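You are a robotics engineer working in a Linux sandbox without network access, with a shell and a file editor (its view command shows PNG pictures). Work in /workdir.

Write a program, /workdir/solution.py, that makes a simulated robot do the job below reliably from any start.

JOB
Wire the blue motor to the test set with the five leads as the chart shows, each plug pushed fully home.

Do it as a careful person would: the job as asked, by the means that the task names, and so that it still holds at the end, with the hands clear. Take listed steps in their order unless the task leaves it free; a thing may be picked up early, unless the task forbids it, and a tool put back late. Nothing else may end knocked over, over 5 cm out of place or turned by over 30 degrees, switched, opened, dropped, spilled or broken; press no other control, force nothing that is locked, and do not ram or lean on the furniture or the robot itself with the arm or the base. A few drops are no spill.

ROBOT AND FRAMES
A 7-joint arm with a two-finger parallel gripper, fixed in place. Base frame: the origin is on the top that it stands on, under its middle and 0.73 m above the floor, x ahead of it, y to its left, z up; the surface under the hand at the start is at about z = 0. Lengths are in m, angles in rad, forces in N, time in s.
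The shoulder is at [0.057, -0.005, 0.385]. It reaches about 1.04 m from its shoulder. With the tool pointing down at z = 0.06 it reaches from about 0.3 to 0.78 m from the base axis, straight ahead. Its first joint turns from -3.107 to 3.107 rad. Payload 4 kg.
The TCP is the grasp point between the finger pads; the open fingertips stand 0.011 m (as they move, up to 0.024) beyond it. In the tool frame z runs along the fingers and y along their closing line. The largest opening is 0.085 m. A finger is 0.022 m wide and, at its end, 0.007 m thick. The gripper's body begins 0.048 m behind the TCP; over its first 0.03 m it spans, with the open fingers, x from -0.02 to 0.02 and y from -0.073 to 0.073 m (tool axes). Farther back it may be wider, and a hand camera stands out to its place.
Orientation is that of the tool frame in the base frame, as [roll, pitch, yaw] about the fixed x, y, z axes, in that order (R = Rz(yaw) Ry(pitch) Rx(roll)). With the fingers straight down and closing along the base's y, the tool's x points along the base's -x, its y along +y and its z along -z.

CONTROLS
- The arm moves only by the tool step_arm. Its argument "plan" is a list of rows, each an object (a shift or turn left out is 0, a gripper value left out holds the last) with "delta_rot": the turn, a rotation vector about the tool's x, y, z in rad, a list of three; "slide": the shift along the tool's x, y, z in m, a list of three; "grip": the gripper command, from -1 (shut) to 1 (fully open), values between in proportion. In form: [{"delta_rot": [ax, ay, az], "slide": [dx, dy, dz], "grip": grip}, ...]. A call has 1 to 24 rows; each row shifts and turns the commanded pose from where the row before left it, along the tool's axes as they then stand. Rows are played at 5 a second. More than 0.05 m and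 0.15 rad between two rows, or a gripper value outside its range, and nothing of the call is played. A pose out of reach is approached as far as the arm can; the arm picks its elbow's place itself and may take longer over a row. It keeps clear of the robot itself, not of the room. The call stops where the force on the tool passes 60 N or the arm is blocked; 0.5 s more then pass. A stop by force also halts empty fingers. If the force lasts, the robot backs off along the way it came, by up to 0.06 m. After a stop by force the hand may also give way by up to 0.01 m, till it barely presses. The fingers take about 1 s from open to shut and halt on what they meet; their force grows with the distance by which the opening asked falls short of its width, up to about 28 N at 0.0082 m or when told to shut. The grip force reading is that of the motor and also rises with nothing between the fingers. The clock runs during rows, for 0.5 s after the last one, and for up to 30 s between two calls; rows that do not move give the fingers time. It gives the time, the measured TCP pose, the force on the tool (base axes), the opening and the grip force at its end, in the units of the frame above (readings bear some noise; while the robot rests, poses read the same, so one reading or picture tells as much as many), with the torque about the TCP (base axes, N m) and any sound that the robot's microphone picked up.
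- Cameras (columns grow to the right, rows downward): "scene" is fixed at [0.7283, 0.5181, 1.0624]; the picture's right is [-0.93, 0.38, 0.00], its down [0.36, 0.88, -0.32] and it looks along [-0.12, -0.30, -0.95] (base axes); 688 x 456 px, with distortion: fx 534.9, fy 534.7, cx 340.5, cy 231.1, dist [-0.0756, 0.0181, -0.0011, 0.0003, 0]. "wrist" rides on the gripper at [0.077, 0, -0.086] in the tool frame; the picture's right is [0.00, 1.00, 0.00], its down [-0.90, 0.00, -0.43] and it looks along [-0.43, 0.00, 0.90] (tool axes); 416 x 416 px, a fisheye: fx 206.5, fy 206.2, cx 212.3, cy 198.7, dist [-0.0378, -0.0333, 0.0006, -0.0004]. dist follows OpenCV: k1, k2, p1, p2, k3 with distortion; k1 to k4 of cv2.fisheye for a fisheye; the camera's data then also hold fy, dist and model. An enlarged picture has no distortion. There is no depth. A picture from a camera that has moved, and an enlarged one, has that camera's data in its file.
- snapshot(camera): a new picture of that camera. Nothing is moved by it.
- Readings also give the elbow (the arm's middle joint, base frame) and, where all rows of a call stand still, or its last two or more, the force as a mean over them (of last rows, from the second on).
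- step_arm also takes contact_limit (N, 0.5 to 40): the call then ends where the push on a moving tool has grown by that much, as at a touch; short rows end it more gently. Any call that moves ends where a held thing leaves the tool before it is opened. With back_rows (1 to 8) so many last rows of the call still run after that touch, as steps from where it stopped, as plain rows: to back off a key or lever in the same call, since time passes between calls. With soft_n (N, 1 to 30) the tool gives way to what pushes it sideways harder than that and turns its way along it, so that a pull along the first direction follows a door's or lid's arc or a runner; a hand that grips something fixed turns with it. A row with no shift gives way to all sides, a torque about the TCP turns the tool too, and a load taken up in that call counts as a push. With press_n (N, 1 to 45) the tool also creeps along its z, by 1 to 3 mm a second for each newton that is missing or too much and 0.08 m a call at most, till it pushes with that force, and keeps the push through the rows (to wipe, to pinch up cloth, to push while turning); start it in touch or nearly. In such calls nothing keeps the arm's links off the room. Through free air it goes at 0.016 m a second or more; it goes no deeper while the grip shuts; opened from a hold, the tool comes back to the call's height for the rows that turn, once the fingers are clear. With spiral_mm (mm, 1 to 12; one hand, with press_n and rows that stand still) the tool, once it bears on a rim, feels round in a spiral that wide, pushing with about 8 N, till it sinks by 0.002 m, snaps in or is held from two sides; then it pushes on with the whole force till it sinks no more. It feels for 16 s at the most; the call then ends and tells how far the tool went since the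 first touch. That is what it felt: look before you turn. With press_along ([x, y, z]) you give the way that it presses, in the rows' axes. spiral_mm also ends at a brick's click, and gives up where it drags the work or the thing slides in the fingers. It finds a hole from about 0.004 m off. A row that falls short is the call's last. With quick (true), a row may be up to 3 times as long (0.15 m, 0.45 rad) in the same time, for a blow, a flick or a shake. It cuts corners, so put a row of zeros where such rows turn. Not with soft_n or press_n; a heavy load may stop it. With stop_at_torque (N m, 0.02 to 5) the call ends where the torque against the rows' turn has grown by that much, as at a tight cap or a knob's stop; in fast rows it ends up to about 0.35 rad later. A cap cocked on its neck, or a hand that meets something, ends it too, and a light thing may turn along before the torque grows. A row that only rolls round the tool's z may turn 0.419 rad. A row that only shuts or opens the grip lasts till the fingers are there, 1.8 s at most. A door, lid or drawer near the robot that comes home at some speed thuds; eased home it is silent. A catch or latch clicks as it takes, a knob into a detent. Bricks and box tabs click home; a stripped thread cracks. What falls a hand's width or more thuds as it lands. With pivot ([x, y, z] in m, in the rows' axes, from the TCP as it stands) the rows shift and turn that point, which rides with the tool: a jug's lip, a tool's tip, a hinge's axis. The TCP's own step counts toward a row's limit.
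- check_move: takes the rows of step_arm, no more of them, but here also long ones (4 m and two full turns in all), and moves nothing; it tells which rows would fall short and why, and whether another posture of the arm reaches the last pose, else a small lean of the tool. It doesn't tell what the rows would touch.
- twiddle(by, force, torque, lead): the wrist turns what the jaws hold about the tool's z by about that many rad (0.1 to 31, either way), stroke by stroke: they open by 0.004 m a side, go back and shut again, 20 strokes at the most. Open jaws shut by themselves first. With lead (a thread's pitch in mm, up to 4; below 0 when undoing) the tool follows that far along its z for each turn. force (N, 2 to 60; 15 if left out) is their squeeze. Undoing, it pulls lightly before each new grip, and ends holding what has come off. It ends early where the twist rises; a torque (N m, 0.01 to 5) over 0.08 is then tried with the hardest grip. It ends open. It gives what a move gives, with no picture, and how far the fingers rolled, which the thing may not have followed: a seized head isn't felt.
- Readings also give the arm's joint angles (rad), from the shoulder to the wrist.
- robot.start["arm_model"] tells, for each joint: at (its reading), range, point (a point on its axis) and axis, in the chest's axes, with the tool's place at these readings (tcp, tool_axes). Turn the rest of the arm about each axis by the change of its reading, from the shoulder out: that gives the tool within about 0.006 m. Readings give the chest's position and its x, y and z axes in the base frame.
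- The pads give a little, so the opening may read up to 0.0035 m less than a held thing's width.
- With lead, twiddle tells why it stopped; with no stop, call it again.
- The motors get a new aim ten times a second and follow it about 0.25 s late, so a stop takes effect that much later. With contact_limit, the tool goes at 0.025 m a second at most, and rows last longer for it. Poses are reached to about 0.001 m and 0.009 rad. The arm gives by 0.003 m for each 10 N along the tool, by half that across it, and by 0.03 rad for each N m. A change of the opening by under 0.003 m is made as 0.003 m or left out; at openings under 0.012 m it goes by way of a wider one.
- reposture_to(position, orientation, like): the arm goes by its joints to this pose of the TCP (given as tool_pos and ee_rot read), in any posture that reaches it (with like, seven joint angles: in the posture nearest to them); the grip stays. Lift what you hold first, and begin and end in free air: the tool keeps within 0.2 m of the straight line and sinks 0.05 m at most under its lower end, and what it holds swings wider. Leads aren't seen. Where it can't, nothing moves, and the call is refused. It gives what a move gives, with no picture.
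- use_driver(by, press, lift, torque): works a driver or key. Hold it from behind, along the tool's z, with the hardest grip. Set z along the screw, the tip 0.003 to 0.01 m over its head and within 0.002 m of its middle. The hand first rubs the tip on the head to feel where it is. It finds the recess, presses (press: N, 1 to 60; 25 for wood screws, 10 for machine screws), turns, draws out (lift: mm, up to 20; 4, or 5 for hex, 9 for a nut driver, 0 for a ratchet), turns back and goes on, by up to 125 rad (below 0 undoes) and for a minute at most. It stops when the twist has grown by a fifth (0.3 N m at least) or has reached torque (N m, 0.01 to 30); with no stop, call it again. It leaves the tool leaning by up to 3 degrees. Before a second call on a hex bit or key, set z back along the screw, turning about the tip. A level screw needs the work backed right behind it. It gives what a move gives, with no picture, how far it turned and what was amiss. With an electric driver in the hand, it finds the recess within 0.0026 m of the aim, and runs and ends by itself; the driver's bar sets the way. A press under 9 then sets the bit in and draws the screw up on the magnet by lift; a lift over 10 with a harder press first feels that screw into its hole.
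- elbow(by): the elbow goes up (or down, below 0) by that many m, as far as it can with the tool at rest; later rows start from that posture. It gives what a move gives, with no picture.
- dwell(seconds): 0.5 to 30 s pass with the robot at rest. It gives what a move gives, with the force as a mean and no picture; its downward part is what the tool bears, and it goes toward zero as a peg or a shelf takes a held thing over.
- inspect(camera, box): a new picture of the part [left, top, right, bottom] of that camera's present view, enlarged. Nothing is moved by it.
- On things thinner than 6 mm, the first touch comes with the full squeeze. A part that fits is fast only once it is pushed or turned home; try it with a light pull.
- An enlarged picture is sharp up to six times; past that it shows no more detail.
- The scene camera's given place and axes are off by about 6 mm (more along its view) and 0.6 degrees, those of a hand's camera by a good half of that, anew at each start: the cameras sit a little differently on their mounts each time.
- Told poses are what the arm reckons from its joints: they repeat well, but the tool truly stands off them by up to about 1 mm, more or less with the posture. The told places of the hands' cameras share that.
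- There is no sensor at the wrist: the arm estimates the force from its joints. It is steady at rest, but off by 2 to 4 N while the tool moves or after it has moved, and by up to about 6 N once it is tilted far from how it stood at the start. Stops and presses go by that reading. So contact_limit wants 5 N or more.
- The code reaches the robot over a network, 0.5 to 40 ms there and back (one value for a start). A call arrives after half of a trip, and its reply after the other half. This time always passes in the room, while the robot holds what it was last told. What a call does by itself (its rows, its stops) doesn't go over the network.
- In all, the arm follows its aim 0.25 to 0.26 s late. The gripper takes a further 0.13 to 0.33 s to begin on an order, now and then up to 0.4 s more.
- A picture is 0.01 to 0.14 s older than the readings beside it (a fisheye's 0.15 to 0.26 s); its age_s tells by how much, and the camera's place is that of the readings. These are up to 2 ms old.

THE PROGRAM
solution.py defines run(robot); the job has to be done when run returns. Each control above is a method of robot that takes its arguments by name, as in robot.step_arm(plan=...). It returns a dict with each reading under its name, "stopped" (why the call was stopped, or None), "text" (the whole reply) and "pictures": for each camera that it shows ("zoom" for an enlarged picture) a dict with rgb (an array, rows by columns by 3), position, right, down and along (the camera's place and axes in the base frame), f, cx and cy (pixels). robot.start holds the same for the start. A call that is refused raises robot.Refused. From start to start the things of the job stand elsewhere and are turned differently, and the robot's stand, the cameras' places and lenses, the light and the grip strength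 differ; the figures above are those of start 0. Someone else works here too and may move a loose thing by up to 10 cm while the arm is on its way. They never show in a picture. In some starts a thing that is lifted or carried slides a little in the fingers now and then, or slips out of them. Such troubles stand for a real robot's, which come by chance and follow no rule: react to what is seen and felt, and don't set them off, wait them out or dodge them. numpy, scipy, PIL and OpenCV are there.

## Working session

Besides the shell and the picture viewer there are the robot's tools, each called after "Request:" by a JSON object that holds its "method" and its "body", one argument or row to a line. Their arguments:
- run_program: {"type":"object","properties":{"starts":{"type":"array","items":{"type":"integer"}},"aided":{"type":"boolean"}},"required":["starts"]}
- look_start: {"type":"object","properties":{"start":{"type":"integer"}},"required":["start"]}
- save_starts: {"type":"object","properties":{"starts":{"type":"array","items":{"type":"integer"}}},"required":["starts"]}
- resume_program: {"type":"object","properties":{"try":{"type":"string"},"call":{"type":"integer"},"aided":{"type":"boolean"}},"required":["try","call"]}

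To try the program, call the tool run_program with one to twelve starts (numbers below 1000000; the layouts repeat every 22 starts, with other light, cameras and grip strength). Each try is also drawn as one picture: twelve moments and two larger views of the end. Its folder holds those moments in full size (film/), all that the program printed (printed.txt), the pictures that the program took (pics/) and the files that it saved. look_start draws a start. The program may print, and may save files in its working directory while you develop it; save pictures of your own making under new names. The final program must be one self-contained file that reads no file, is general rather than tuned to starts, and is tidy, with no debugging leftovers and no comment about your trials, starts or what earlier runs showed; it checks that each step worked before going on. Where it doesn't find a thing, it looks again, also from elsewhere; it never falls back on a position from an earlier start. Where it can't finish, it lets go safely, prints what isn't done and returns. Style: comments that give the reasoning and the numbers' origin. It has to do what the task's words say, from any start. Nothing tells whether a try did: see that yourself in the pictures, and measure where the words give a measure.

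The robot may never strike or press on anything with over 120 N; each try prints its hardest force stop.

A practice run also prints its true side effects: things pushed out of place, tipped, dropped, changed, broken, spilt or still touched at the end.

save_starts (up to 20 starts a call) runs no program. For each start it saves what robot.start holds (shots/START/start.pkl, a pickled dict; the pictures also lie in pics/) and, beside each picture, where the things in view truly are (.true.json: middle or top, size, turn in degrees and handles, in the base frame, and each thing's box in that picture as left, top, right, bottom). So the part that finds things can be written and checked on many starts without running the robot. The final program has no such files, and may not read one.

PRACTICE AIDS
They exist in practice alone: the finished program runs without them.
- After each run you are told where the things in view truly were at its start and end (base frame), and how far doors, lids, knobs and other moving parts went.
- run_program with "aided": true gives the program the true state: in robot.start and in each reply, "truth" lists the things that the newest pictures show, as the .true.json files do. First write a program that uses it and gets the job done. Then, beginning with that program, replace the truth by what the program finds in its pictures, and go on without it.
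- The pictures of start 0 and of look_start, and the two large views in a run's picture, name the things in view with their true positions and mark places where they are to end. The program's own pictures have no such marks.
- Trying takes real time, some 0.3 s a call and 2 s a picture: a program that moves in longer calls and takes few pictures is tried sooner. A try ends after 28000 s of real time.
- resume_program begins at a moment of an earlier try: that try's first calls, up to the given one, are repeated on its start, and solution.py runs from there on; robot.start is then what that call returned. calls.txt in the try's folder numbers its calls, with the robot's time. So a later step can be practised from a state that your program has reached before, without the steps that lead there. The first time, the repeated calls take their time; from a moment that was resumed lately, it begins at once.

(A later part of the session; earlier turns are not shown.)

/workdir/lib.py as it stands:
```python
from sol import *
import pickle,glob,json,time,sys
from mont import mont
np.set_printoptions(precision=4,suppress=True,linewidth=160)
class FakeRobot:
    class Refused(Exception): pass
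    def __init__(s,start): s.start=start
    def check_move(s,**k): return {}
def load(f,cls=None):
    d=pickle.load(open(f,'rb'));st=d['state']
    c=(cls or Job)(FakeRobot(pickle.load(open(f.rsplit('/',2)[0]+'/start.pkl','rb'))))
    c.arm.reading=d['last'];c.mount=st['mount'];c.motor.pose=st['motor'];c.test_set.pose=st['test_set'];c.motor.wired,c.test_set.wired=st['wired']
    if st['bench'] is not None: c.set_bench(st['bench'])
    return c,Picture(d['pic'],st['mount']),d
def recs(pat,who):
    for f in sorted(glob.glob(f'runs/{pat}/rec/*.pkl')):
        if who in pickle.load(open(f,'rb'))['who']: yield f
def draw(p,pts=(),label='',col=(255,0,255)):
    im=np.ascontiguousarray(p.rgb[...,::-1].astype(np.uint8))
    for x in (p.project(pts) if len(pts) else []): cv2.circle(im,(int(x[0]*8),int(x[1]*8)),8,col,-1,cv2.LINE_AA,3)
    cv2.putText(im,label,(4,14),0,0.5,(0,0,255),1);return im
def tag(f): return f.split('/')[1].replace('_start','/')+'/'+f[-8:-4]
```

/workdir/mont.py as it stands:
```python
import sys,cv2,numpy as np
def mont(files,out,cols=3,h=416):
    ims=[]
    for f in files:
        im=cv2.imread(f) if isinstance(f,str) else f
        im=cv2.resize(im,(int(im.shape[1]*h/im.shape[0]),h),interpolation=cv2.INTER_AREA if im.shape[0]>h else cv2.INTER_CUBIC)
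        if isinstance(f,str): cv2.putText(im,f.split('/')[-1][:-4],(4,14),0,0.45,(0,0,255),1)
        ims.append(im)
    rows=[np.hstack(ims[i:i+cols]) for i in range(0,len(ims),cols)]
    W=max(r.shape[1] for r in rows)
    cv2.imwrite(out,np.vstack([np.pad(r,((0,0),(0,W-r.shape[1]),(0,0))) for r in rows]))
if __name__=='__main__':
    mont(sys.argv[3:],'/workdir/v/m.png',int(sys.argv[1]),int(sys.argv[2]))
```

```bash
cd /workdir && cat src/d_job.py src/f_job.py
```

```text
# ---------------------------------------------------------------- the workplace

CRUISE_Z = 0.25         # the lowest point of the hand passes over seated cables at this height
CAMERA_TILT = rad(25.5)  # the camera looks this far off the tool's z, toward the fingers


def aloft(pose):
    return shifted(pose, UP * max(0.0, CRUISE_Z - apply(pose, hand_points(0.02))[:, 2].min()))


def view_pose(target, distance, side, tilt, aim):
    """The tool pose that shows the target `aim` above the picture's middle, clear of the fingers."""
    rotation = hand_rotation(side, tilt)
    ray = np.array([np.sin(aim - CAMERA_TILT), 0, np.cos(aim - CAMERA_TILT)])
    return frame(target - rotation @ (CAMERA_AT + distance * ray), rotation)


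class Cell:
    """What is known of the workplace, and the ways to look at it."""

    def __init__(self, robot):
        self.robot, self.arm = robot, Arm(robot)
        self.motor, self.test_set = new_motor(), new_test_set()
        self.devices = (self.motor, self.test_set)
        self.mount = np.eye(4)
        self.lens = robot.start["pictures"]["wrist"]
        self.bench = None       # frame on the front edge, level with the test set: x along it, y outward
        self.backdrop = []
        self.overview, self.loose = None, []

    def obstacles(self):
        boxes = STAND + self.backdrop
        for device in self.devices:
            if device.pose is not None:
                boxes = boxes + device.boxes() + device.plug_boxes()
        return boxes

    def set_bench(self, edge):
        """Lay the bench frame on that edge, and keep the arm off the chart and the wall."""
        self.bench = edge
        # The chart (0.42 m wide, 0.265 m high) stands behind the test set's right half, 0.40 m or more
        # from the edge, and leans back by 33 degrees.
        chart = Box(self.bench @ frame((0, -0.40, 0), turn([rad(33), 0, 0])), (-0.24, -0.1, 0), (0.38, 0, 0.32))
        # The bench is 0.70 m deep.  The elbow is 0.02 m thicker than the links, and strays by 0.04 m.
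        self.arm.wall = Box(self.bench, (-2, -2, -1), (2, -0.64, 2))
        self.backdrop = [chart, self.arm.wall]

    def on_bench(self, points):
        """Points in the bench frame."""
        return apply(inverse(self.bench), points)

    def snapshot(self):
        return Picture(self.robot.snapshot(camera="wrist")["pictures"]["wrist"], self.mount)

    def enlarge(self, points):
        """An enlarged picture of the part of the wrist camera's view that holds the points."""
        # The camera's told place rides with the tool, so the lens's first picture tells the box.
        lens = Picture(self.lens, self.mount)
        lens.pose = self.arm.pose @ frame(CAMERA_AT, turn([0, -CAMERA_TILT, 0]) @ turn(UP * np.pi / 2)) @ self.mount
        # Beyond 125 px from the middle an undistorted picture spends its pixels on the rim.
        pixels = np.clip(lens.project(points), lens.centre - 125, lens.centre + 125)
        middle = (pixels.min(0) + pixels.max(0)) / 2
        half = max(np.ptp(pixels, axis=0).max() / 2, 35)       # six times is the sharpest
        middle = np.clip(middle, lens.centre - 125 + half, lens.centre + 125 - half)
        box = np.round(np.r_[middle - half, middle + half]).astype(int).tolist()
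        return Picture(self.robot.inspect(camera="wrist", box=box)["pictures"]["zoom"], self.mount)

    def rise(self):
        above = aloft(self.arm.pose)
        if apart(self.arm.pose, above)[0] > 0.005:
            self.arm.attempt([above])

    def go_to(self, poses):
        """Take the hand to the first of the poses that it can get to from above."""
        self.rise()
        boxes = self.obstacles() + [BENCH]
        for pose in poses:
            way = [aloft(pose), pose]
            if hand_clearance(boxes, in_steps(way[0], way), self.arm.gap).min() < 0.012:
                continue
            if self.arm.travel(way, boxes):
                self.arm.move([pose])
                self.arm.rest()
                return True
        return False

    def look_down(self, target, distance, side, aim=rad(15)):
        """Put the camera over the target, with its side as near to `side` as the arm allows."""
        return self.go_to(view_pose(target, distance, side + rad(swing), CAMERA_TILT - aim + rad(lean), aim)
                          for lean in (0, 20, -20) for swing in (0, 45, -45, 90, -90, 180))

    def spot(self, device, picture, centre, reach):
        """Take the device's rough pose from a wide picture, if it shows there."""
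        score, pose = match_panel(picture, device, centre, reach, rad(np.arange(-180, 180, 6)))
        # A panel in full view correlates by 0.6 to 0.8, other things by 0.45 at most.
        if score > 0.5:
            device.pose = match_panel(picture, device, pose[:3, 3], 0.02,
                                      bearing(pose[:3, 0]) + rad(np.arange(-6, 6.1, 1.5)))[1]
        return score > 0.5

    def first_views(self):
        """The pictures of the start, then new ones toward the left, away from the wall."""
        yield from (Picture(self.robot.start["pictures"][camera], np.eye(4)) for camera in ("scene", "wrist"))
        for toward, radius in ((15, 0.5), (40, 0.45), (15, 0.35), (25, 0.65)):
            self.look_down(apply(flat_frame(0, 0, 0.1, rad(toward)), (radius, 0, 0)), 0.37, rad(toward))
            yield self.snapshot()

    def find_devices(self):
        """Rough poses of the bench's edge and of both devices."""
        for count, picture in enumerate(self.first_views()):
            found = [device for device in self.devices
                     if device.pose is not None or self.spot(device, picture, np.array([0.45, 0.1, 0.1]), 0.4)]
            if len(found) == 2 or found and count:
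                break
        else:
            raise Trouble("neither the motor nor the test set is to be seen")
        # They stand in a row along the bench, 0.28 m apart and some 0.3 m from its edge.
        row = flat_frame(*found[-1].pose[:2, 3], 0.0, bearing(sum(device.pose[:3, 0] for device in found)))
        row = row @ frame((0.28 * (found[-1] is self.motor), 0, 0))
        if len(found) == 2:
            row = flat_frame(*row[:3, 3], bearing(self.test_set.pose[:3, 3] - self.motor.pose[:3, 3] + 0.4 * row[:3, 0]))
        self.take_edge(Picture(self.robot.start["pictures"]["scene"], np.eye(4)), row @ frame((0, 0.3, 0)))
        for device in self.devices:
            if device.pose is None:
                device.pose = row @ frame((-0.28 * (device is self.motor), 0, device.height))
            self.locate(device)

    def locate(self, device):
        """Look from above for a device within 0.15 m of where it is thought to be."""
        for u, v, side in ((0, 0, 0), (0, 0.05, -90), (0.08, 0.05, 45), (-0.08, 0.05, -45)):
            if (self.look_down(apply(device.pose, (u, v, 0)), 0.3, bearing(self.bench[:3, 0]) + rad(side))
                    and self.spot(device, self.snapshot(), device.pose[:3, 3], 0.15)):
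                return
        raise Trouble(f"the {device.name} is not to be seen")

    def take_edge(self, picture, guess):
        contrast, edge = find_edge(picture, guess)
        edge = edge if contrast > 0.3 else guess      # the true edge has 0.45 or more
        self.set_bench(edge @ frame((apply(inverse(edge), guess[:3, 3])[0], 0, 0)))

    def read_rings(self, device, reach, names):
        """An enlarged picture of those sockets, and the rings found in it."""
        around = np.vstack([plane_grid(device.socket(name), *[0.01 + reach] * 3).reshape(-1, 3) for name in names])
        picture = self.enlarge(around)
        return picture, find_rings(picture, device, names, reach)

    def face(self, device, side, tilt):
        """Point the camera at a device's sockets from that side of it, with the hand at that tilt (degrees)."""
        middle = apply(device.pose, (*np.mean(list(device.sockets.values()), axis=0), 0))
        side = bearing(device.pose[:3, 0]) + rad(side)
        return self.go_to(view_pose(middle, 0.21, side + rad(swing), rad(tilt), rad(10)) for swing in (0, 30, -30))

    def sight(self, device, side, tilt):
        """Fit a device to its free rings.  Returns the picture, the device and the rings; None if they don't show."""
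        free = device.free_sockets()
        if not self.face(device, side, tilt):
            return None
        picture, rings = self.read_rings(device, 0.012, free)
        if len(rings) < max(1, len(free) - 1):
            return None
        pose, misfit = fit_panel(picture, device, rings, np.array([0.01, 0.01, 0.001, 0.005, 0.005, 0.1]))
        if misfit > 0.0004:
            return None
        device.pose = pose
        return picture, device, rings

    def survey(self):
        """Find both devices, measure the camera's mount on their rings, and then the bench's edge."""
        self.find_devices()
        # Views from several sides and slants tell a shifted camera from a shifted device.
        views = [(self.test_set, 0, 20), (self.test_set, -90, -25), (self.test_set, -90, 20),
                 (self.motor, -90, -25), (self.motor, 0, 20), (self.motor, 90, 20), (self.motor, -90, 40)]
        sightings = list(filter(None, itertools.starmap(self.sight, views)))
        if any(sum(seen is device for _, seen, _ in sightings) < 2 for device in self.devices):
            raise Trouble("too few good views of the sockets")
        self.mount, poses = calibrate(sightings)
        for device, pose in poses.items():
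            device.pose = pose
        # The scene camera puts the edge up to 0.025 m off, and plugs lie as near to it as that.
        if self.look_down(apply(self.bench, (-0.15, -0.1, 0)), 0.45, bearing(self.bench[:3, 1]), aim=0.0):
            self.take_edge(self.snapshot(), self.bench)

    def find_again(self, device):
        """Bring the pose of a device up to date; it keeps the old one if nothing better is seen."""
        device.may_have_moved, known = False, device.pose
        with contextlib.suppress(Trouble):
            self.locate(device)
        distance, angle = apart(known, device.pose)
        if distance < 0.006 and angle < rad(4):     # within the error of a wide picture
            device.pose = known
        return self.sight(device, -90, -25) or self.sight(device, -90, 20)

    def check_sockets(self, device):
        """Strike off the sockets that have lost their plug."""
        if device.wired and (self.face(device, -90, -25) or self.face(device, -90, -10)):
            for name, rays in self.read_rings(device, 0.003, list(device.wired))[1].items():
                if len(rays) >= 44:     # of 48; seen aslant, a plug hides a quarter of its ring
                    del device.wired[name]

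    def bench_view(self, picture, centre, radius):
        return BenchView(picture, centre, radius, self.bench, self.obstacles() + finger_boxes(self.arm.pose, self.arm.gap))

    def lookouts(self, device):
        """Places (u, v, camera side) in the bench frame to look down on, the device's own end first."""
        motor = self.on_bench(self.motor.pose[:3, 3])[0]
        ends = [(motor - 0.13, -0.13, np.pi), (0.14, -0.13, 0.0)]
        own, other = ends if device is self.motor else ends[::-1]
        return [own, (motor / 2, -0.17, -np.pi / 2), (own[0], -0.27, own[2]), other, (motor / 2, -0.05, own[2])]

    def overlook(self, u, v, side):
        """Look down on that part of the bench, and note the loose plugs there."""
        centre = apply(self.bench, (u, v, 0))
        if not self.look_down(centre, 0.38, bearing(self.bench[:3, 0]) + side):
            return []
        self.overview = self.bench_view(self.snapshot(), centre, 0.36)
        self.loose = self.overview.plugs()
        return self.loose

    def close_view(self, plug):
        around = plane_grid(frame(plug.middle), 0.045, 0.045, 0.045).reshape(-1, 3)
        return self.bench_view(self.enlarge(around), plug.middle, 0.06)

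    def look_closer(self, plug):
        """The plug as an enlarged picture shows it, or None if there is none after all."""
        view = self.close_view(plug)
        seen = view.plug_near(plug.colour, plug.middle)
        if seen.likeness < 0.35 or not view.sees(seen.middle):
            return None
        pose = view.pin_first(plug.colour, fit_outline(view.picture, seen.pose, is_rough=True))
        return Plug(plug.colour, fit_outline(view.picture, pose), seen.likeness, view)

    def look_along(self, plug):
        """The pieces of a plug's cable, from an enlarged picture in which the fingers hide none of it."""
        middle = apply(plug.pose, (0, 0, -0.13))
        if not self.look_down(middle, 0.36, bearing(-self.bench[:3, 1])):
            return []
        picture = self.enlarge(plane_grid(frame(middle), 0.13, 0.13, 0.13).reshape(-1, 3))
        return list(self.bench_view(picture, middle, 0.13).cable(plug))

    def find_plug(self, colour, device):
        for u, v, side in self.lookouts(device):
            centre = apply(self.bench, (u, v, 0))
            plugs = [plug for plug in self.overlook(u, v, side) if plug.colour == colour]
            # Sure ones first, and of a lead's two plugs the nearer.
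            for plug in sorted(plugs, key=lambda plug: np.linalg.norm(plug.middle - centre) + (plug.likeness < 0.55)):
                camera = self.overview.picture
                if np.abs(camera.project(plug.middle) - camera.centre).max() > 100:
                    self.look_down(plug.middle, 0.38, bearing(self.bench[:3, 0]) + side)
                seen = self.look_closer(plug)
                if seen:
                    self.loose = [other for other in self.loose if other is not plug]
                    return seen
        raise OutOfReach(f"no loose {colour} plug is to be seen")


# ---------------------------------------------------------------- a lead that runs under a device

# In the motor's frame: where its shaft is gripped, and what it tips over when that is raised:
# the rear edge of its feet and then, from 5.4 degrees on, the rim of its fan cover.
SHAFT, TOE, HEEL = np.array([(-0.105, 0, -0.0785), (0.052, 0, -0.138), (0.105, 0, -0.133)])
OFF_SHAFT = frame((0, 0, -0.028))
TOE_PITCH = rad(5.4)
HIGH_PITCH = rad(16)    # the feet clear a cable by 0.005 m
LOW_PITCH = rad(7.5)    # they just clear the bench, and the fan cover leans less toward the test set
SWING = rad(48)         # takes all of the front foot behind the line of the motor's axis, or nearly


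def about(point, vector):
    return frame(point) @ frame(rotation=turn(vector)) @ frame(-point)


def tipped(pitch, swing):
    """The motor's motion, in its own frame, as its shaft is raised and swung toward the back."""
    on_toes = about(TOE, (0, min(pitch, TOE_PITCH), 0))
    heel, more = apply(on_toes, HEEL), max(0.0, pitch - TOE_PITCH)
    # On its rim it can roll; rolled back till the far foot touches, the near one is twice as high.
    rolled = frame((0, (HEEL - SHAFT)[2] * more, 0)) @ about(SHAFT, (more, 0, 0))
    return about(heel, UP * swing) @ about(heel, (0, more, 0)) @ on_toes @ rolled


class Job(Wiring):
    def pinned(self):
        """The colour of a lead that runs between the motor's feet, where no plug can pass; or None."""
        for plug in self.overlook(*self.lookouts(self.motor)[0]):
            pieces = list(self.overview.cable(plug))
            u, v, _ = apply(inverse(self.motor.pose), (pieces[-1][1] if pieces else plug).pose[:3, 3])
            # A cable that goes round the feet keeps 0.05 m or more from the motor's axis.
            if -0.125 < u < 0 and abs(v) < 0.04:
                return plug.colour
        return None

    def lifts(self, swing, top):
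        """Ways to tip the motor to the pitch `top` and set it down turned by the swing, or else by most of it.

        Each is the turn and the tool's poses.  The motor is too heavy to lift, but its shaft
        end weighs 22 N.  The hand comes from the front, so that one finger lies under the
        shaft, and leans over the motor, away from the robot's stand.
        """
        others = STAND + self.backdrop + self.test_set.boxes() + self.test_set.plug_boxes() + [BENCH]
        # The stand's box is 0.008 m too large; some of that is kept in hand for the way back.
        room = -0.005 if swing > 0 else -0.008
        # Roll toward the front, lean, and the shaft's depth between the pads; all clear the terminal box.
        for part, (roll, lean, depth) in itertools.product((1.0, 0.9, 0.8, 0.7), ((55, 10, 0.02), (52, 10, 0.016))):
            rotation = turn([-rad(roll), 0, 0]) @ hand_rotation(np.pi, rad(lean))
            grip = frame(SHAFT - rotation @ (0, 0, TIP_Z - depth), rotation)
            pitches = [0, TOE_PITCH / 2, *np.linspace(TOE_PITCH, top, 3)]
            stages = [*((pitch, 0) for pitch in pitches), *((top, turned) for turned in np.linspace(0, part * swing, 4)),
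                      *((pitch, part * swing) for pitch in pitches[-2::-1])]
            way = [self.motor.pose @ tipped(*stage) @ grip for stage in stages]
            # Aloft the hand leans farther over the motor, or the wrist would pass too near to the shoulder.
            leaning = frame(rotation=rotation.T @ turn([0, rad(18), 0]) @ rotation)
            first, last = way[0] @ OFF_SHAFT, way[-1] @ OFF_SHAFT
            way = [aloft(first @ leaning), first, *way, last, aloft(last @ leaning)]
            if hand_clearance(others, in_steps(way[0], way, step=0.015), 0.013).min() > room:
                yield way, part * swing

    def swing_motor(self, swing, pitch):
        """Raise the motor by its shaft, turn it about its fan cover, and see where it stands."""
        arm = self.arm
        self.rise()
        arm.open_to(0.028)
        lift = next((lift for lift in self.lifts(swing, pitch) if arm.travel(lift[0], self.obstacles() + [BENCH])), None)
        if not lift:
            raise Trouble("the motor's shaft is out of reach")
        (above, before, grip, *way, _, beyond), turned = lift
        self.debug("lift", np.degrees(turned).round(), np.degrees(np.arccos(-grip[2, 2])).round())
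        arm.move([before])
        if arm.attempt([grip], step=0.005, contact_limit=10):
            arm.open_to(0)
            # The arm sags by 0.012 m under the load, so each stage is aimed from where the last ended.
            for pose in way:
                if arm.gap > 0.008:     # the shaft is 0.012 m thick
                    arm.attempt([pose], step=0.005, angle=0.03)
                    self.debug("stage", np.round((arm.pose[:3, 3] - pose[:3, 3]) * 1000).astype(int), np.round(arm.force).astype(int), arm.gap, arm.reading["stopped"] or "")
            self.debug("set down", arm.force.tolist(), arm.gap)
            arm.open_to(0.028)
            self.motor.pose, above = self.motor.pose @ tipped(0, turned), beyond
            self.test_set.may_have_moved = True     # the fan cover can brush it
        arm.attempt([arm.pose @ OFF_SHAFT, above], step=0.015)
        self.find_again(self.motor)

    def turn_motor(self, yaw, pitch):
        """Turn the motor till its axis has that bearing."""
        for _ in range(3):
            swing = wrap(yaw - bearing(self.motor.pose[:3, 0]))
            self.debug("=====", "turn", np.degrees(swing).round(), self.motor.pose[:3, 3].round(4))
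            if abs(swing) < rad(7):
                return
            self.trouble_in(self.swing_motor, swing, pitch)

    def free_lead(self):
        """If the motor stands over a lead: turn it off that, wire the lead, and turn it back."""
        colour, yaw = self.pinned(), bearing(self.motor.pose[:3, 0])
        if colour:
            self.turn_motor(yaw + SWING, HIGH_PITCH)
            self.wire_lead(colour)
            self.turn_motor(yaw, LOW_PITCH)

    def prop(self):
        """The colour of a lead on whose cable the test set stands, or None."""
        def distance(plug):
            pieces = [plug] + [piece for _, piece in self.overview.cable(plug)]
            u, v, _ = apply(inverse(self.test_set.pose), [piece.pose[:3, 3] for piece in pieces]).T
            return np.hypot(np.maximum(np.abs(u) - 0.12, 0), v).min()

        # A cable under it raises the test set's middle by 0.003 m, and that is measured to 0.001 m.
        if self.test_set.pose[2, 3] < SET_HEIGHT + 0.002:
            return None
        plugs = self.overlook(0.16, self.on_bench(self.test_set.pose[:3, 3])[1], -np.pi / 2)
        self.debug("prop", {plug.colour: distance(plug).round(3) for plug in plugs}, 0)
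        return min(plugs, key=distance).colour if plugs else None

    def unwired(self):
        return [f"{colour} lead to {socket} of the {device.name}" for colour, sockets in CHART.items()
                for device, socket in zip((self.test_set, self.motor), sockets) if socket not in device.wired]

    def work(self):
        if all(self.trouble_in(self.survey) for _ in range(3)):
            return
        # A pull on such a lead would drag the test set along, so it is left where it lies.
        prop = self.prop()
        if prop:
            print(f"The test set stands on the {prop} lead.")
        for _ in range(2):
            self.trouble_in(self.free_lead)
            # Lead by lead: a cable that is fast at both ends can't be swept away by the next.
            for colour in CHART:
                if colour != prop:
                    self.wire_lead(colour)
            for device in self.devices:
                self.trouble_in(self.check_sockets, device)
            if not self.unwired():
                break
        self.rise()


def run(robot):
    job = Job(robot)
    try:
        job.work()
    except robot.Refused as refusal:
        print("The robot refused a call:", refusal)
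        with contextlib.suppress(robot.Refused):
            job.recover()
    for connection in job.unwired():
        print("Not done:", connection)
```

```bash
cd /workdir && grep -n "    def \|^def \|^class " src/e_job.py src/b_see.py src/c_plugs.py && sed -n '/def recover/,$p' src/e_job.py && cat tq.py exp.py | head -80 && cat dbg.sh shots.py
```

```text
src/e_job.py:13:class Grip:
src/e_job.py:21:    def __init__(self, back, gap, tilt=np.pi / 2 - SLANT, roll=0.0, flip=False, floor=0.0):
src/e_job.py:24:    def pose(self, plug):
src/e_job.py:33:    def along(self):
src/e_job.py:38:    def lands_free(self, plug):
src/e_job.py:43:    def is_crossed(self, plug):
src/e_job.py:64:class Wiring(Cell):
src/e_job.py:65:    def __init__(self, robot):
src/e_job.py:70:    def has_missed(self, pose):
src/e_job.py:73:    def tether_allows(self, colour, points, length):
src/e_job.py:80:    def is_overhung(self, points):
src/e_job.py:87:    def is_fenced_in(self, plug):
src/e_job.py:94:    def neighbours_clear(self, grip, plug):
src/e_job.py:100:    def descent(self, grip, plug):
src/e_job.py:108:    def is_feasible(self, grip, piece, least=ROOM):
src/e_job.py:112:    def seats(self, device, socket, held):
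src/e_job.py:124:    def sweep(self, device, seat):
src/e_job.py:135:    def run_in(self, device, seat):
src/e_job.py:140:    def carries(self, lift, device, seat, held):
src/e_job.py:152:    def routes(self, grip, plug, device, socket, rearing=0.0):
src/e_job.py:166:    def rearings(self, plug):
src/e_job.py:173:    def approach(self, lead_in, routes):
src/e_job.py:181:    def take(self, plug, device, socket):
src/e_job.py:186:        def suits(grip):
src/e_job.py:200:    def look_again(self, plug, grip):
src/e_job.py:211:    def shut_on(self, piece, grip):
src/e_job.py:224:    def pick_up(self, piece, grip):
src/e_job.py:234:    def carry(self, way):
src/e_job.py:238:    def lower(self, pose):
src/e_job.py:241:    def let_go(self):
src/e_job.py:246:    def bare_spots(self, plug, device, socket):
src/e_job.py:281:    def body_holds(plug):
src/e_job.py:286:    def holds(self, plug):
src/e_job.py:289:        def risk(hold):
src/e_job.py:298:        def feasible(hold):
src/e_job.py:308:    def moves(self, plug, spots):
src/e_job.py:314:    def way_aside(self, grip, piece, back, spot):
src/e_job.py:333:    def pivot(grip, spot):
src/e_job.py:338:    def regrip(self, grip, spot):
src/e_job.py:355:    def take_aside(self, plug, device, socket):
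src/e_job.py:376:    def rakes(self, plug):
src/e_job.py:378:        def openness(points):
src/e_job.py:406:    def rake(self, plug):
src/e_job.py:426:    def held_pose(self, meant):
src/e_job.py:433:    def remeasure(self, device, socket):
src/e_job.py:449:    def enter(self, device, seat):
src/e_job.py:469:    def push_home(self):
src/e_job.py:491:    def draw_out(self, seat):
src/e_job.py:499:    def leave_in(self, colour, device, socket):
src/e_job.py:504:    def wire(self, colour, device, socket, meant, lean, carry):
src/e_job.py:529:    def hauls(self, device, socket):
src/e_job.py:550:    def lay_afresh(self, colour, device, socket):
src/e_job.py:578:    def recover(self):
src/e_job.py:590:    def connect(self, colour, device, socket, failures, is_last_resort):
src/e_job.py:605:    def trouble_in(self, step, *arguments):
src/e_job.py:615:    def wire_lead(self, colour):
src/e_job.py:633:    def debug(self, *a):
src/b_see.py:5:class Picture:
src/b_see.py:8:    def __init__(self, data, mount):
src/b_see.py:16:    def project(self, points):
src/b_see.py:27:    def rays(self, pixels):
src/b_see.py:31:    def shows(self, points):
src/b_see.py:35:    def sample(self, points, image=None):
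src/b_see.py:42:def plane_grid(pose, half_u, half_v, pitch):
src/b_see.py:48:def meet_plane(camera, rays, plane):
src/b_see.py:55:def find_edge(picture, bench):
src/b_see.py:80:def panel_sketch(device, pitch):
src/b_see.py:85:    def patch(u0, v0, half_u, half_v):
src/b_see.py:103:def match_panel(picture, device, centre, reach, yaws):
src/b_see.py:126:def ring_rays(picture, socket, reach):
src/b_see.py:171:def find_rings(picture, device, names, reach):
src/b_see.py:176:def ring_misfit(camera, panel, sockets, rings):
src/b_see.py:181:def fit_panel(picture, device, rings, slack):
src/b_see.py:186:    def misfit(change):
src/b_see.py:194:def calibrate(sightings):
src/b_see.py:203:    def unpack(x):
src/b_see.py:209:    def misfit(x):
src/c_plugs.py:11:def ramp(value, zero, one):
src/c_plugs.py:15:def plug_patch(across, along):
src/c_plugs.py:20:def hidden(eye, points, boxes):
src/c_plugs.py:31:def climb(score, reach, rounds):
src/c_plugs.py:42:def moved(plug, changes, points):
src/c_plugs.py:48:def after(plug, change):
src/c_plugs.py:52:def outline(plug, eye):
src/c_plugs.py:68:def fit_outline(picture, plug, is_rough=False):
src/c_plugs.py:70:    def score(changes):
src/c_plugs.py:94:def fit_held(picture, plug):
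src/c_plugs.py:109:    def shifts(changes):
src/c_plugs.py:113:    def score(changes, width, count=len(edges)):
src/c_plugs.py:131:class Plug:
src/c_plugs.py:134:    def __init__(self, colour, pose, likeness, view):
src/c_plugs.py:139:    def boxes(self):
src/c_plugs.py:144:class BenchView:
src/c_plugs.py:147:    def __init__(self, picture, centre, radius, bench, boxes):
src/c_plugs.py:170:    def sees(self, points):
src/c_plugs.py:173:    def shares(self, colour, plug, changes):
src/c_plugs.py:181:    def plug_near(self, colour, spot):
src/c_plugs.py:183:        def contrast(changes):
src/c_plugs.py:195:    def pin_first(self, colour, pose):
src/c_plugs.py:204:    def shows_body(self, colour, pose):
src/c_plugs.py:211:    def plugs(self):
src/c_plugs.py:227:    def cable(self, plug):
src/c_plugs.py:241:    def paint_at(self, points, but=None):
src/c_plugs.py:247:    def clutter(self, plug, across, along, but=None):
src/c_plugs.py:251:    def bare_radius(self, points, but):
    def recover(self):
        """Take a lead that is still held back to where it lay, and free the hand."""
        arm = self.arm
        if self.trail and arm.gap > 0.002:
            trail = self.trail[:1] + in_steps(self.trail[0], self.trail[1:], step=0.01)
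            nearest = int(np.argmin([apart(arm.pose, pose)[0] for pose in trail]))
            if nearest < 2 or arm.attempt(trail[nearest - 1:0:-1], step=0.005, angle=0.03, contact_limit=18):
                self.lower(trail[0])
            self.let_go()
        self.trail = []
        self.rise()

    def connect(self, colour, device, socket, failures, is_last_resort):
        """One attempt to get a plug of that colour into the socket, or at least nearer to that."""
        if device.may_have_moved:
            self.find_again(device)
        plug = self.find_plug(colour, device)
        is_overhung = self.is_overhung(plug.middle)
        if is_overhung and self.is_fenced_in(plug) and not is_last_resort:
            raise OutOfReach(f"the {colour} plug lies under the wired leads")
        # An overhung plug is first moved into the open, unless its cable keeps drawing it back.
        taken = (not is_overhung or failures >= 3) and self.take(plug, device, socket)
        if not taken and not self.rake(plug):
            taken = self.take_aside(plug, device, socket)
        if taken:
            self.wire(colour, device, socket, *taken)

    def trouble_in(self, step, *arguments):
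        """Do a step.  If it goes wrong, free the hand and return the trouble; otherwise None."""
        try:
            step(*arguments)
        except Trouble as trouble:
            self.debug("TROUBLE", trouble)
            self.recover()
            return trouble
        return None

    def wire_lead(self, colour):
        # The test set comes first, as its lower panel takes up too little cable to drag the other plug.
        ends, failures, dead_ends = list(zip((self.test_set, self.motor), CHART[colour])), 0, 0
        for _ in range(18):
            open_ends = [(device, socket) for device, socket in ends if socket not in device.wired]
            if not open_ends or dead_ends >= 5:
                return
            self.debug("=====", colour, open_ends[0][0].name)
            trouble = self.trouble_in(self.connect, colour, *open_ends[0], failures, dead_ends >= 2)
            failures = 0 if open_ends[0][1] in open_ends[0][0].wired else failures + 1
            if isinstance(trouble, OutOfReach) or failures >= 7:
                failures, dead_ends = 0, dead_ends + 1
                if len(open_ends) == 1 and dead_ends < 5:
                    self.debug("afresh")
                    self.trouble_in(self.lay_afresh, colour, *next(end for end in ends if end not in open_ends))
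                # Either way the other end has the next turn.
                ends = open_ends[::-1] if len(open_ends) == 2 else ends

    def debug(self, *a):
        pass
import re,sys,pickle,glob,numpy as np
from sol13 import *
np.set_printoptions(precision=1,suppress=True,linewidth=200)
def torques(m,q,F):
    p,R,pts,ax=m.forward(q)
    # masses at mid-links
    ends=np.concatenate([pts,p[:,None]],1)
    com=[(pts[:,1]+.25*(pts[:,3]-pts[:,1]),1.16,1),(pts[:,1]+.75*(pts[:,3]-pts[:,1]),1.16,2),(pts[:,3]+.3*(pts[:,5]-pts[:,3]),.93,3),(pts[:,3]+.85*(pts[:,5]-pts[:,3]),.68,4),(pts[:,5]+.2*(p-pts[:,5]),.68,5),(pts[:,5]+.45*(p-pts[:,5]),.5,6),(pts[:,5]+.7*(p-pts[:,5]),1.0,6)]
    t=np.einsum('njk,njk->nj',ax,np.cross(p[:,None]-pts,F))
    for c,mass,j in com:
        g=np.einsum('njk,njk->nj',ax,np.cross(c[:,None]-pts,[0,0,-9.81*mass]));g[:,j+1:]=0;t+=g
    return t
if __name__=='__main__':
  for d in sys.argv[1:]:
    st=pickle.load(open(f'runs/{d}/start.pkl','rb'));m=ArmModel(st);print(d);last=None
    for l in open(f'runs/{d}/log.txt'):
        g=re.match(r'(\d+) step t \S+ p (\[.*?\]) F (\[.*?\]) gap \S+ q (\[.*?\])(.*)',l)
        if g:
            p,F,q=(np.array(eval(x)) for x in g.groups()[1:4])
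            if np.linalg.norm(F)>22: print(g[1],(p*100).round(),F.round(),torques(m,q[None],F)[0].round(),g[5][:60])
from sol import *
from rec import *
import glob,json
np.set_printoptions(precision=4,suppress=True,linewidth=200)
def shot(c,centre,half=.25):
    p=Picture(c.robot.start['pictures']['scene'],np.eye(4))
    px=p.project(centre+np.array([(x,y,z) for x in(-half,half) for y in(-half*.56,half*.56) for z in(0,half*.4)]))
    lo=np.maximum(px.min(0),0);hi=np.minimum(px.max(0),(687,455))
    c.robot.inspect(camera='scene',box=np.r_[lo,hi].astype(int).tolist())
class W(Job):
    def debug(s,tag,*a):
        a=list(a)
        if tag=='shot': return shot(s,s.test_set.pose[:3,3]*(1,1,0)+s.bench[:3,1]*.07)
        if tag=='prop': return out('DBG prop',a[0])
        if len(a)>1 and getattr(a[-1],'shape',0)==(4,4):
            if tag=='over': d=(inverse(a[-2])@a[-1])[:3,3]
            else: d=a[-1][:3,3]-a[-2][:3,3]
            a[-2:]=[np.round(d*1000,1)]
        if a and isinstance(a[0],dict): a[0]=[round(float(v),3) for v in a[0].values()]
        out('DBG',tag,*a)
        if tag=='=====' and s.robot.n>s.cut: raise Cut()
    cut=1100
class Cut(Exception): pass
def resumed(rb,run,n,cls=W):
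    rb.start=pickle.load(open(f'/workdir/runs/{run}/start.pkl','rb'));now=rb.last;rb.n=n
    pickle.dump(rb.start,open('start.pkl','wb'))
    f=[f for f in sorted(glob.glob(f'/workdir/runs/{run}/rec/*.pkl')) if int(f[-8:-4])>n][0];st=pickle.load(open(f,'rb'))['state']
    c=cls(rb);c.arm.reading=now;c.mount=st['mount'];c.motor.pose=st['motor'];c.test_set.pose=st['test_set'];c.motor.wired,c.test_set.wired=st['wired'];c.set_bench(st['bench']);rb.job=c
    return c
def run(robot):
    rb=Rec(robot);c=None
    try:
        if robot.start['time_s']>0:
            import res;res.go(rb)
        else:
            c=W(rb);rb.job=c
            import trap_shovel;trap_shovel.go(c,int(os.getcwd().split('start')[-1]))
    except Cut: pass
    finally:
        c=rb.job;out('DBG ===== END',len(c.motor.wired)+len(c.test_set.wired),'t',rb.last['time_s'],'real',round(time.time()-rb.t0))
#!/bin/bash
# compact event log; lines of attempts that went straight through are left out unless $2 is set
for d in /workdir/runs/$1; do echo -n "## $(basename $d)"; awk '/^[0-9]/{n=$1} /^DBG/{ if ($2=="rings" || $2=="pressed" && $5==1) next; if ($2=="=====") printf "\n[%s]", n; $1=""; printf "%s;", $0}' $d/log.txt | sed -E "s/===== //; s/ +/ /g; s/\[ /[/g; s/'//g; s/np.float64//g; s/, /,/g; s/test set/set/; s/; the commanded pose is now the measured one//; s/([^0-9])0\./\1./g; s/TROUBLE/!!/g; s/ nogrip [^;]*;//; s/rough \[[^]]*\] \[(\[[^]]*\]),\[[^]]*\],\[[^]]*\]\]/rough\1/; s/(over [^ ]* [^ ]*) \[[^]]*\]/\1/g; s/(circle [A-Za-z]* [^ ]*) \[[^]]*\]/\1/g; s/True/T/g; s/False/F/g" | { if [ -z "$2" ]; then grep -vE '^\[[0-9]+\] [a-z]+ [a-z]+;( rough[^;]*;( slip [^;]*;)+)? (norings; )?over [^;]*; hop [^;]*; push T [^;]*;$'; else cat; fi; }; done
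from lib import *
ims=[]
for run in sys.argv[1:]:
    run=run.replace('/','_start')
    for f in sorted(glob.glob(f'runs/{run}/rec/*.pkl')):
        d=pickle.load(open(f,'rb'))
        if d['pic']['rgb'].shape[1]>600: ims.append(draw(load(f)[1],label=run[-2:]+' '+f[-8:-4]))
mont(ims,'v/m.png',4,260)
```

```bash
cd /workdir && ls runs | tail -8; ./dbg.sh '058_start35' | head -40; python shots.py 058/35
```

```text
057_start118
057_start119
057_start120
057_start121
058_start13
058_start35
058_start57
058_start79
## 058_start35 lead height 5.9; posture [1.3 1.2 1.6 1.3 -.8 1.2 .1] .83 [8. 27. 26. 6. 7. 5. .]; z0 49.4 [-. . .]; s in [-.4 -.7 .1] [0 5 -3]; s up [-.5 -.9 2. ] [1 9 -10]; s up [-1.5 -1.3 5.6] [3 12 -14]; s up [-1.8 -2.1 9.5] [4 16 -17]; s up [-2.5 -4.5 15.8] [2 18 -14]; s up [-2.5 -4.8 17.4] [4 22 -21]; s back [-5.8 -11.3 20.4] [-3 29 -18]; s back [-1. -48.2 30.6] [1 1 -2]; s down [-.9 -48. 23.2] [-1 0 2]; s out [-1.6 -35.3 23.3] [1 -5 2]; set [-. -. .1] 1.9;
[119] END 0 t 147.2 real 118;
```

View /workdir/v/m.png

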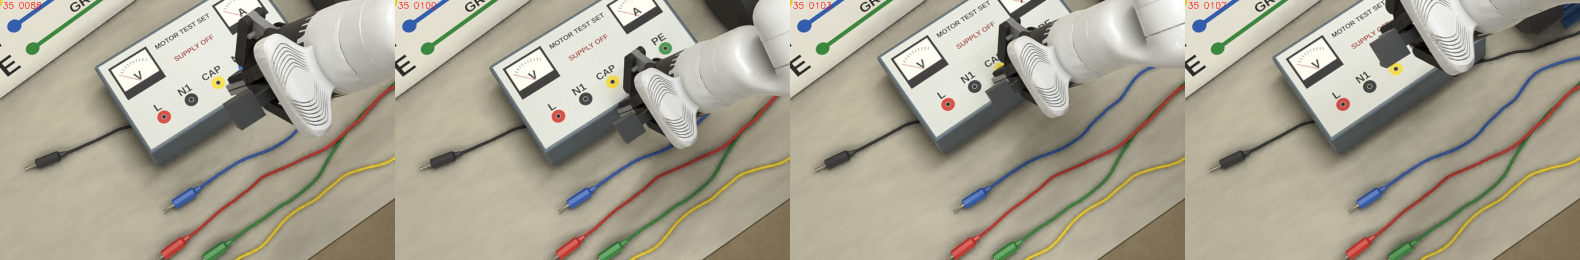

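```bash
cd /workdir && ls runs/058_start35 runs/058_start35/* | head -60; cat rec.py; cat lib.py | head -60
```

```text
runs/058_start35/calls.txt
runs/058_start35/film.png
runs/058_start35/log.txt
runs/058_start35/printed.txt
runs/058_start35/solution.py
runs/058_start35/start.pkl

runs/058_start35:
calls.txt
film
film.png
log.txt
pics
printed.txt
rec
solution.py
start.pkl

runs/058_start35/film:
00_0s.png
01_13s.png
02_24s.png
03_43s.png
04_54s.png
05_66s.png
06_78s.png
07_91s.png
08_102s.png
09_123s.png
10_137s.png
11_147s.png

runs/058_start35/pics:
000_scene.json
000_scene.png
000_wrist.json
000_wrist.png
010_wrist.json
010_wrist.png
017_wrist.json
017_wrist.png
023_zoom.json
023_zoom.png
032_zoom.json
032_zoom.png
040_zoom.json
040_zoom.png
049_zoom.json
049_zoom.png
059_zoom.json
059_zoom.png
073_zoom.json
073_zoom.png
087_zoom.json
087_zoom.png
099_wrist.json
099_wrist.png
107_zoom.json
107_zoom.png
121_zoom.json
"""Development only: a robot proxy that records calls, pictures and truth."""
import pickle, time, numpy as np, cv2, traceback, sys, os
KNOWN=('time_s','tool_pos','ee_rot','contact_force','wrist_torque','finger_gap','gripper_force','joint angles','elbow','chest position','chest axes',"joints allow a turn about the tool's z of",'mean force')
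def out(*a):
    with open('log.txt','a') as f: print(*a,file=f)
class Rec:
    def __init__(s,robot,n0=0):
        s._r=robot;s.start=robot.start;s.Refused=robot.Refused;s.n=n0;s.last=robot.start;s.t0=time.time()
        os.makedirs('rec',exist_ok=True)
        pickle.dump(robot.start,open('start.pkl','wb'))
        s.truth=robot.start.get('truth');s.job=None
    def __getattr__(s,name):
        f=getattr(s._r,name)
        def call(**k):
            s.n+=1
            who='/'.join(fr.name for fr in traceback.extract_stack()[:-1] if fr.filename.endswith('sol.py'))[-60:]
            try: r=f(**k)
            except s.Refused as e:
                out(s.n,name,'REFUSED',e,who);raise
            if r.get('truth'): s.truth=r['truth']
            if 'tool_pos' in r:
                s.last=r
                extra=[l[:80] for l in r['text'].split('\n') if l.split(':')[0] not in KNOWN]
                if name=='reposture_to': extra.append('like '+str(np.round(np.subtract(r['joint angles'],k['like']),2).tolist()))
                extra=[e for e in extra if not e.startswith(('hardest press','stops so far','mean force'))]
                out(s.n,name[:4],'t',r['time_s'],'p',r['tool_pos'],'F',r['contact_force'],'gap',r['finger_gap'],'q',np.round(r['joint angles'],1).tolist(),who.split('/',0)[0][-34:],extra or '')
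            elif name=='check_move':
                if 'would fall short' in r['text']: out(s.n,'check',r['text'][:170],who[-30:])
            for cam,pic in r.get('pictures',{}).items():
                st={}
                if s.job is not None:
                    st=dict(mount=s.job.mount,motor=s.job.motor.pose,test_set=s.job.test_set.pose,wired=(dict(s.job.motor.wired),dict(s.job.test_set.wired)),bench=s.job.bench)
                pickle.dump(dict(pic=pic,last={a:b for a,b in s.last.items() if a not in('pictures','truth')},truth=r.get('truth'),who=who,state=st),open(f'rec/{s.n:04d}.pkl','wb'))
                out(s.n,'pic',cam,'f',pic['f'],who[-40:])
            return r
        return call
from sol import *
import pickle,glob,json,time,sys
from mont import mont
np.set_printoptions(precision=4,suppress=True,linewidth=160)
class FakeRobot:
    class Refused(Exception): pass
    def __init__(s,start): s.start=start
    def check_move(s,**k): return {}
def load(f,cls=None):
    d=pickle.load(open(f,'rb'));st=d['state']
    c=(cls or Job)(FakeRobot(pickle.load(open(f.rsplit('/',2)[0]+'/start.pkl','rb'))))
    c.arm.reading=d['last'];c.mount=st['mount'];c.motor.pose=st['motor'];c.test_set.pose=st['test_set'];c.motor.wired,c.test_set.wired=st['wired']
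    if st['bench'] is not None: c.set_bench(st['bench'])
    return c,Picture(d['pic'],st['mount']),d
def recs(pat,who):
    for f in sorted(glob.glob(f'runs/{pat}/rec/*.pkl')):
        if who in pickle.load(open(f,'rb'))['who']: yield f
def draw(p,pts=(),label='',col=(255,0,255)):
    im=np.ascontiguousarray(p.rgb[...,::-1].astype(np.uint8))
    for x in (p.project(pts) if len(pts) else []): cv2.circle(im,(int(x[0]*8),int(x[1]*8)),8,col,-1,cv2.LINE_AA,3)
    cv2.putText(im,label,(4,14),0,0.5,(0,0,255),1);return im
def tag(f): return f.split('/')[1].replace('_start','/')+'/'+f[-8:-4]
```

```bash
cd /workdir && python - <<'E'
from lib import *
import json
for f in sorted(glob.glob('runs/058_start35/rec/*.pkl')):
    d=pickle.load(open(f,'rb'));print(f[-8:-4],d['pic']['rgb'].shape,d['who'][-40:])
st=pickle.load(open('runs/058_start35/start.pkl','rb'))
print(json.dumps(st.get('truth'))[:2500])
im=st['pictures']['scene']['rgb'][...,::-1].astype(np.uint8)
cv2.imwrite('v/a.png',cv2.resize(im,None,fx=1.8,fy=1.8,interpolation=cv2.INTER_CUBIC))
E
```

```text
0008 (416, 416, 3) survey/find_devices/locate/snapshot
0014 (416, 416, 3) survey/find_devices/locate/snapshot
0019 (416, 416, 3) survey/sight/read_rings/enlarge
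0027 (416, 416, 3) survey/sight/read_rings/enlarge
0034 (416, 416, 3) survey/sight/read_rings/enlarge
0042 (416, 416, 3) survey/sight/read_rings/enlarge
0050 (416, 416, 3) survey/sight/read_rings/enlarge
0061 (416, 416, 3) survey/sight/read_rings/enlarge
0072 (416, 416, 3) survey/sight/read_rings/enlarge
0082 (416, 416, 3) survey/snapshot
0088 (452, 688, 3) 
0100 (452, 688, 3) 
0103 (452, 688, 3) 
0107 (452, 688, 3) 
0112 (416, 416, 3) find_again/locate/snapshot
0119 (416, 416, 3) find_again/sight/read_rings/enlarge
[{"name": "red test lead", "centre": [0.47, 0.303, 0.003], "corners": [[0.189, 0.306, 0.006], [0.75, 0.306, 0.006], [0.75, 0.306, 0.006], [0.189, 0.306, 0.006]], "top_z": 0.007}, {"name": "red plug", "centre": [0.779, 0.307, 0.006], "size": [0.013, 0.013, 0.055], "yaw": -80.0, "tilt": 90, "foot_top_z": [0.0, 0.013]}, {"name": "red plug", "centre": [0.16, 0.306, 0.006], "size": [0.013, 0.013, 0.055], "yaw": 84.0, "tilt": 90, "foot_top_z": [0.0, 0.013]}, {"name": "black test lead", "centre": [0.55, 0.184, 0.002], "corners": [[0.824, 0.122, 0.007], [0.824, 0.122, 0.007], [0.276, 0.245, 0.01], [0.276, 0.245, 0.01]], "top_z": 0.01}, {"name": "black plug", "centre": [0.852, 0.115, 0.006], "size": [0.013, 0.013, 0.055], "yaw": -104.0, "tilt": 90, "foot_top_z": [0.0, 0.013]}, {"name": "black plug", "centre": [0.248, 0.25, 0.011], "size": [0.013, 0.013, 0.055], "yaw": -62.0, "tilt": 92, "foot_top_z": [0.003, 0.019]}, {"name": "yellow test lead", "centre": [0.593, 0.362, 0.002], "corners": [[0.874, 0.352, 0.006], [0.874, 0.352, 0.006], [0.312, 0.371, 0.006], [0.312, 0.371, 0.006]], "top_z": 0.006}, {"name": "yellow plug", "centre": [0.902, 0.351, 0.006], "size": [0.013, 0.013, 0.055], "yaw": 61.0, "tilt": 90, "foot_top_z": [0.0, 0.013]}, {"name": "yellow plug", "centre":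 [0.283, 0.372, 0.006], "size": [0.013, 0.013, 0.055], "yaw": 49.0, "tilt": 90, "foot_top_z": [0.0, 0.013]}, {"name": "blue test lead", "centre": [0.428, 0.27, 0.003], "corners": [[0.704, 0.261, 0.007], [0.704, 0.261, 0.007], [0.154, 0.276, 0.006], [0.154, 0.276, 0.006]], "top_z": 0.007}, {"name": "blue plug", "centre": [0.733, 0.26, 0.006], "size": [0.013, 0.013, 0.055], "yaw": 102.0, "tilt": 90, "foot_top_z": [0.0, 0.013]}, {"name": "blue plug", "centre": [0.127, 0.27, 0.006], "size": [0.013, 0.013, 0.055], "yaw": 94.0, "tilt": 90, "foot_top_z": [0.0, 0.013]}, {"name": "green test lead", "centre": [0.435, 0.295, 0.002], "corners": [[0.166, 0.226, 0.007], [0.709, 0.341, 0.006], [0.709, 0.341, 0.006], [0.166, 0.226, 0.007]], "top_z": 0.007}, {"name": "green plug", "centre": [0.738, 0.341, 0.006], "size": [0.013, 0.013, 0.055], "yaw": 64.0, "tilt": 90, "foot_top_z": [0.0, 0.013]}, {"name": "green plug", "centre": [0.137, 0.221, 0.006], "size": [0.013, 0.013, 0.055], "yaw": 69.0, "tilt": 90, "foot_top_z": [0.0, 0.013]}, {"name": "wiring chart", "centre": [0.686, -0.104, 0.133], "size": [0.42, 0.193, 0.265], "yaw": -175.0, "tilt": 0, "foot_top_z": [0.0, 0.265]}]
```

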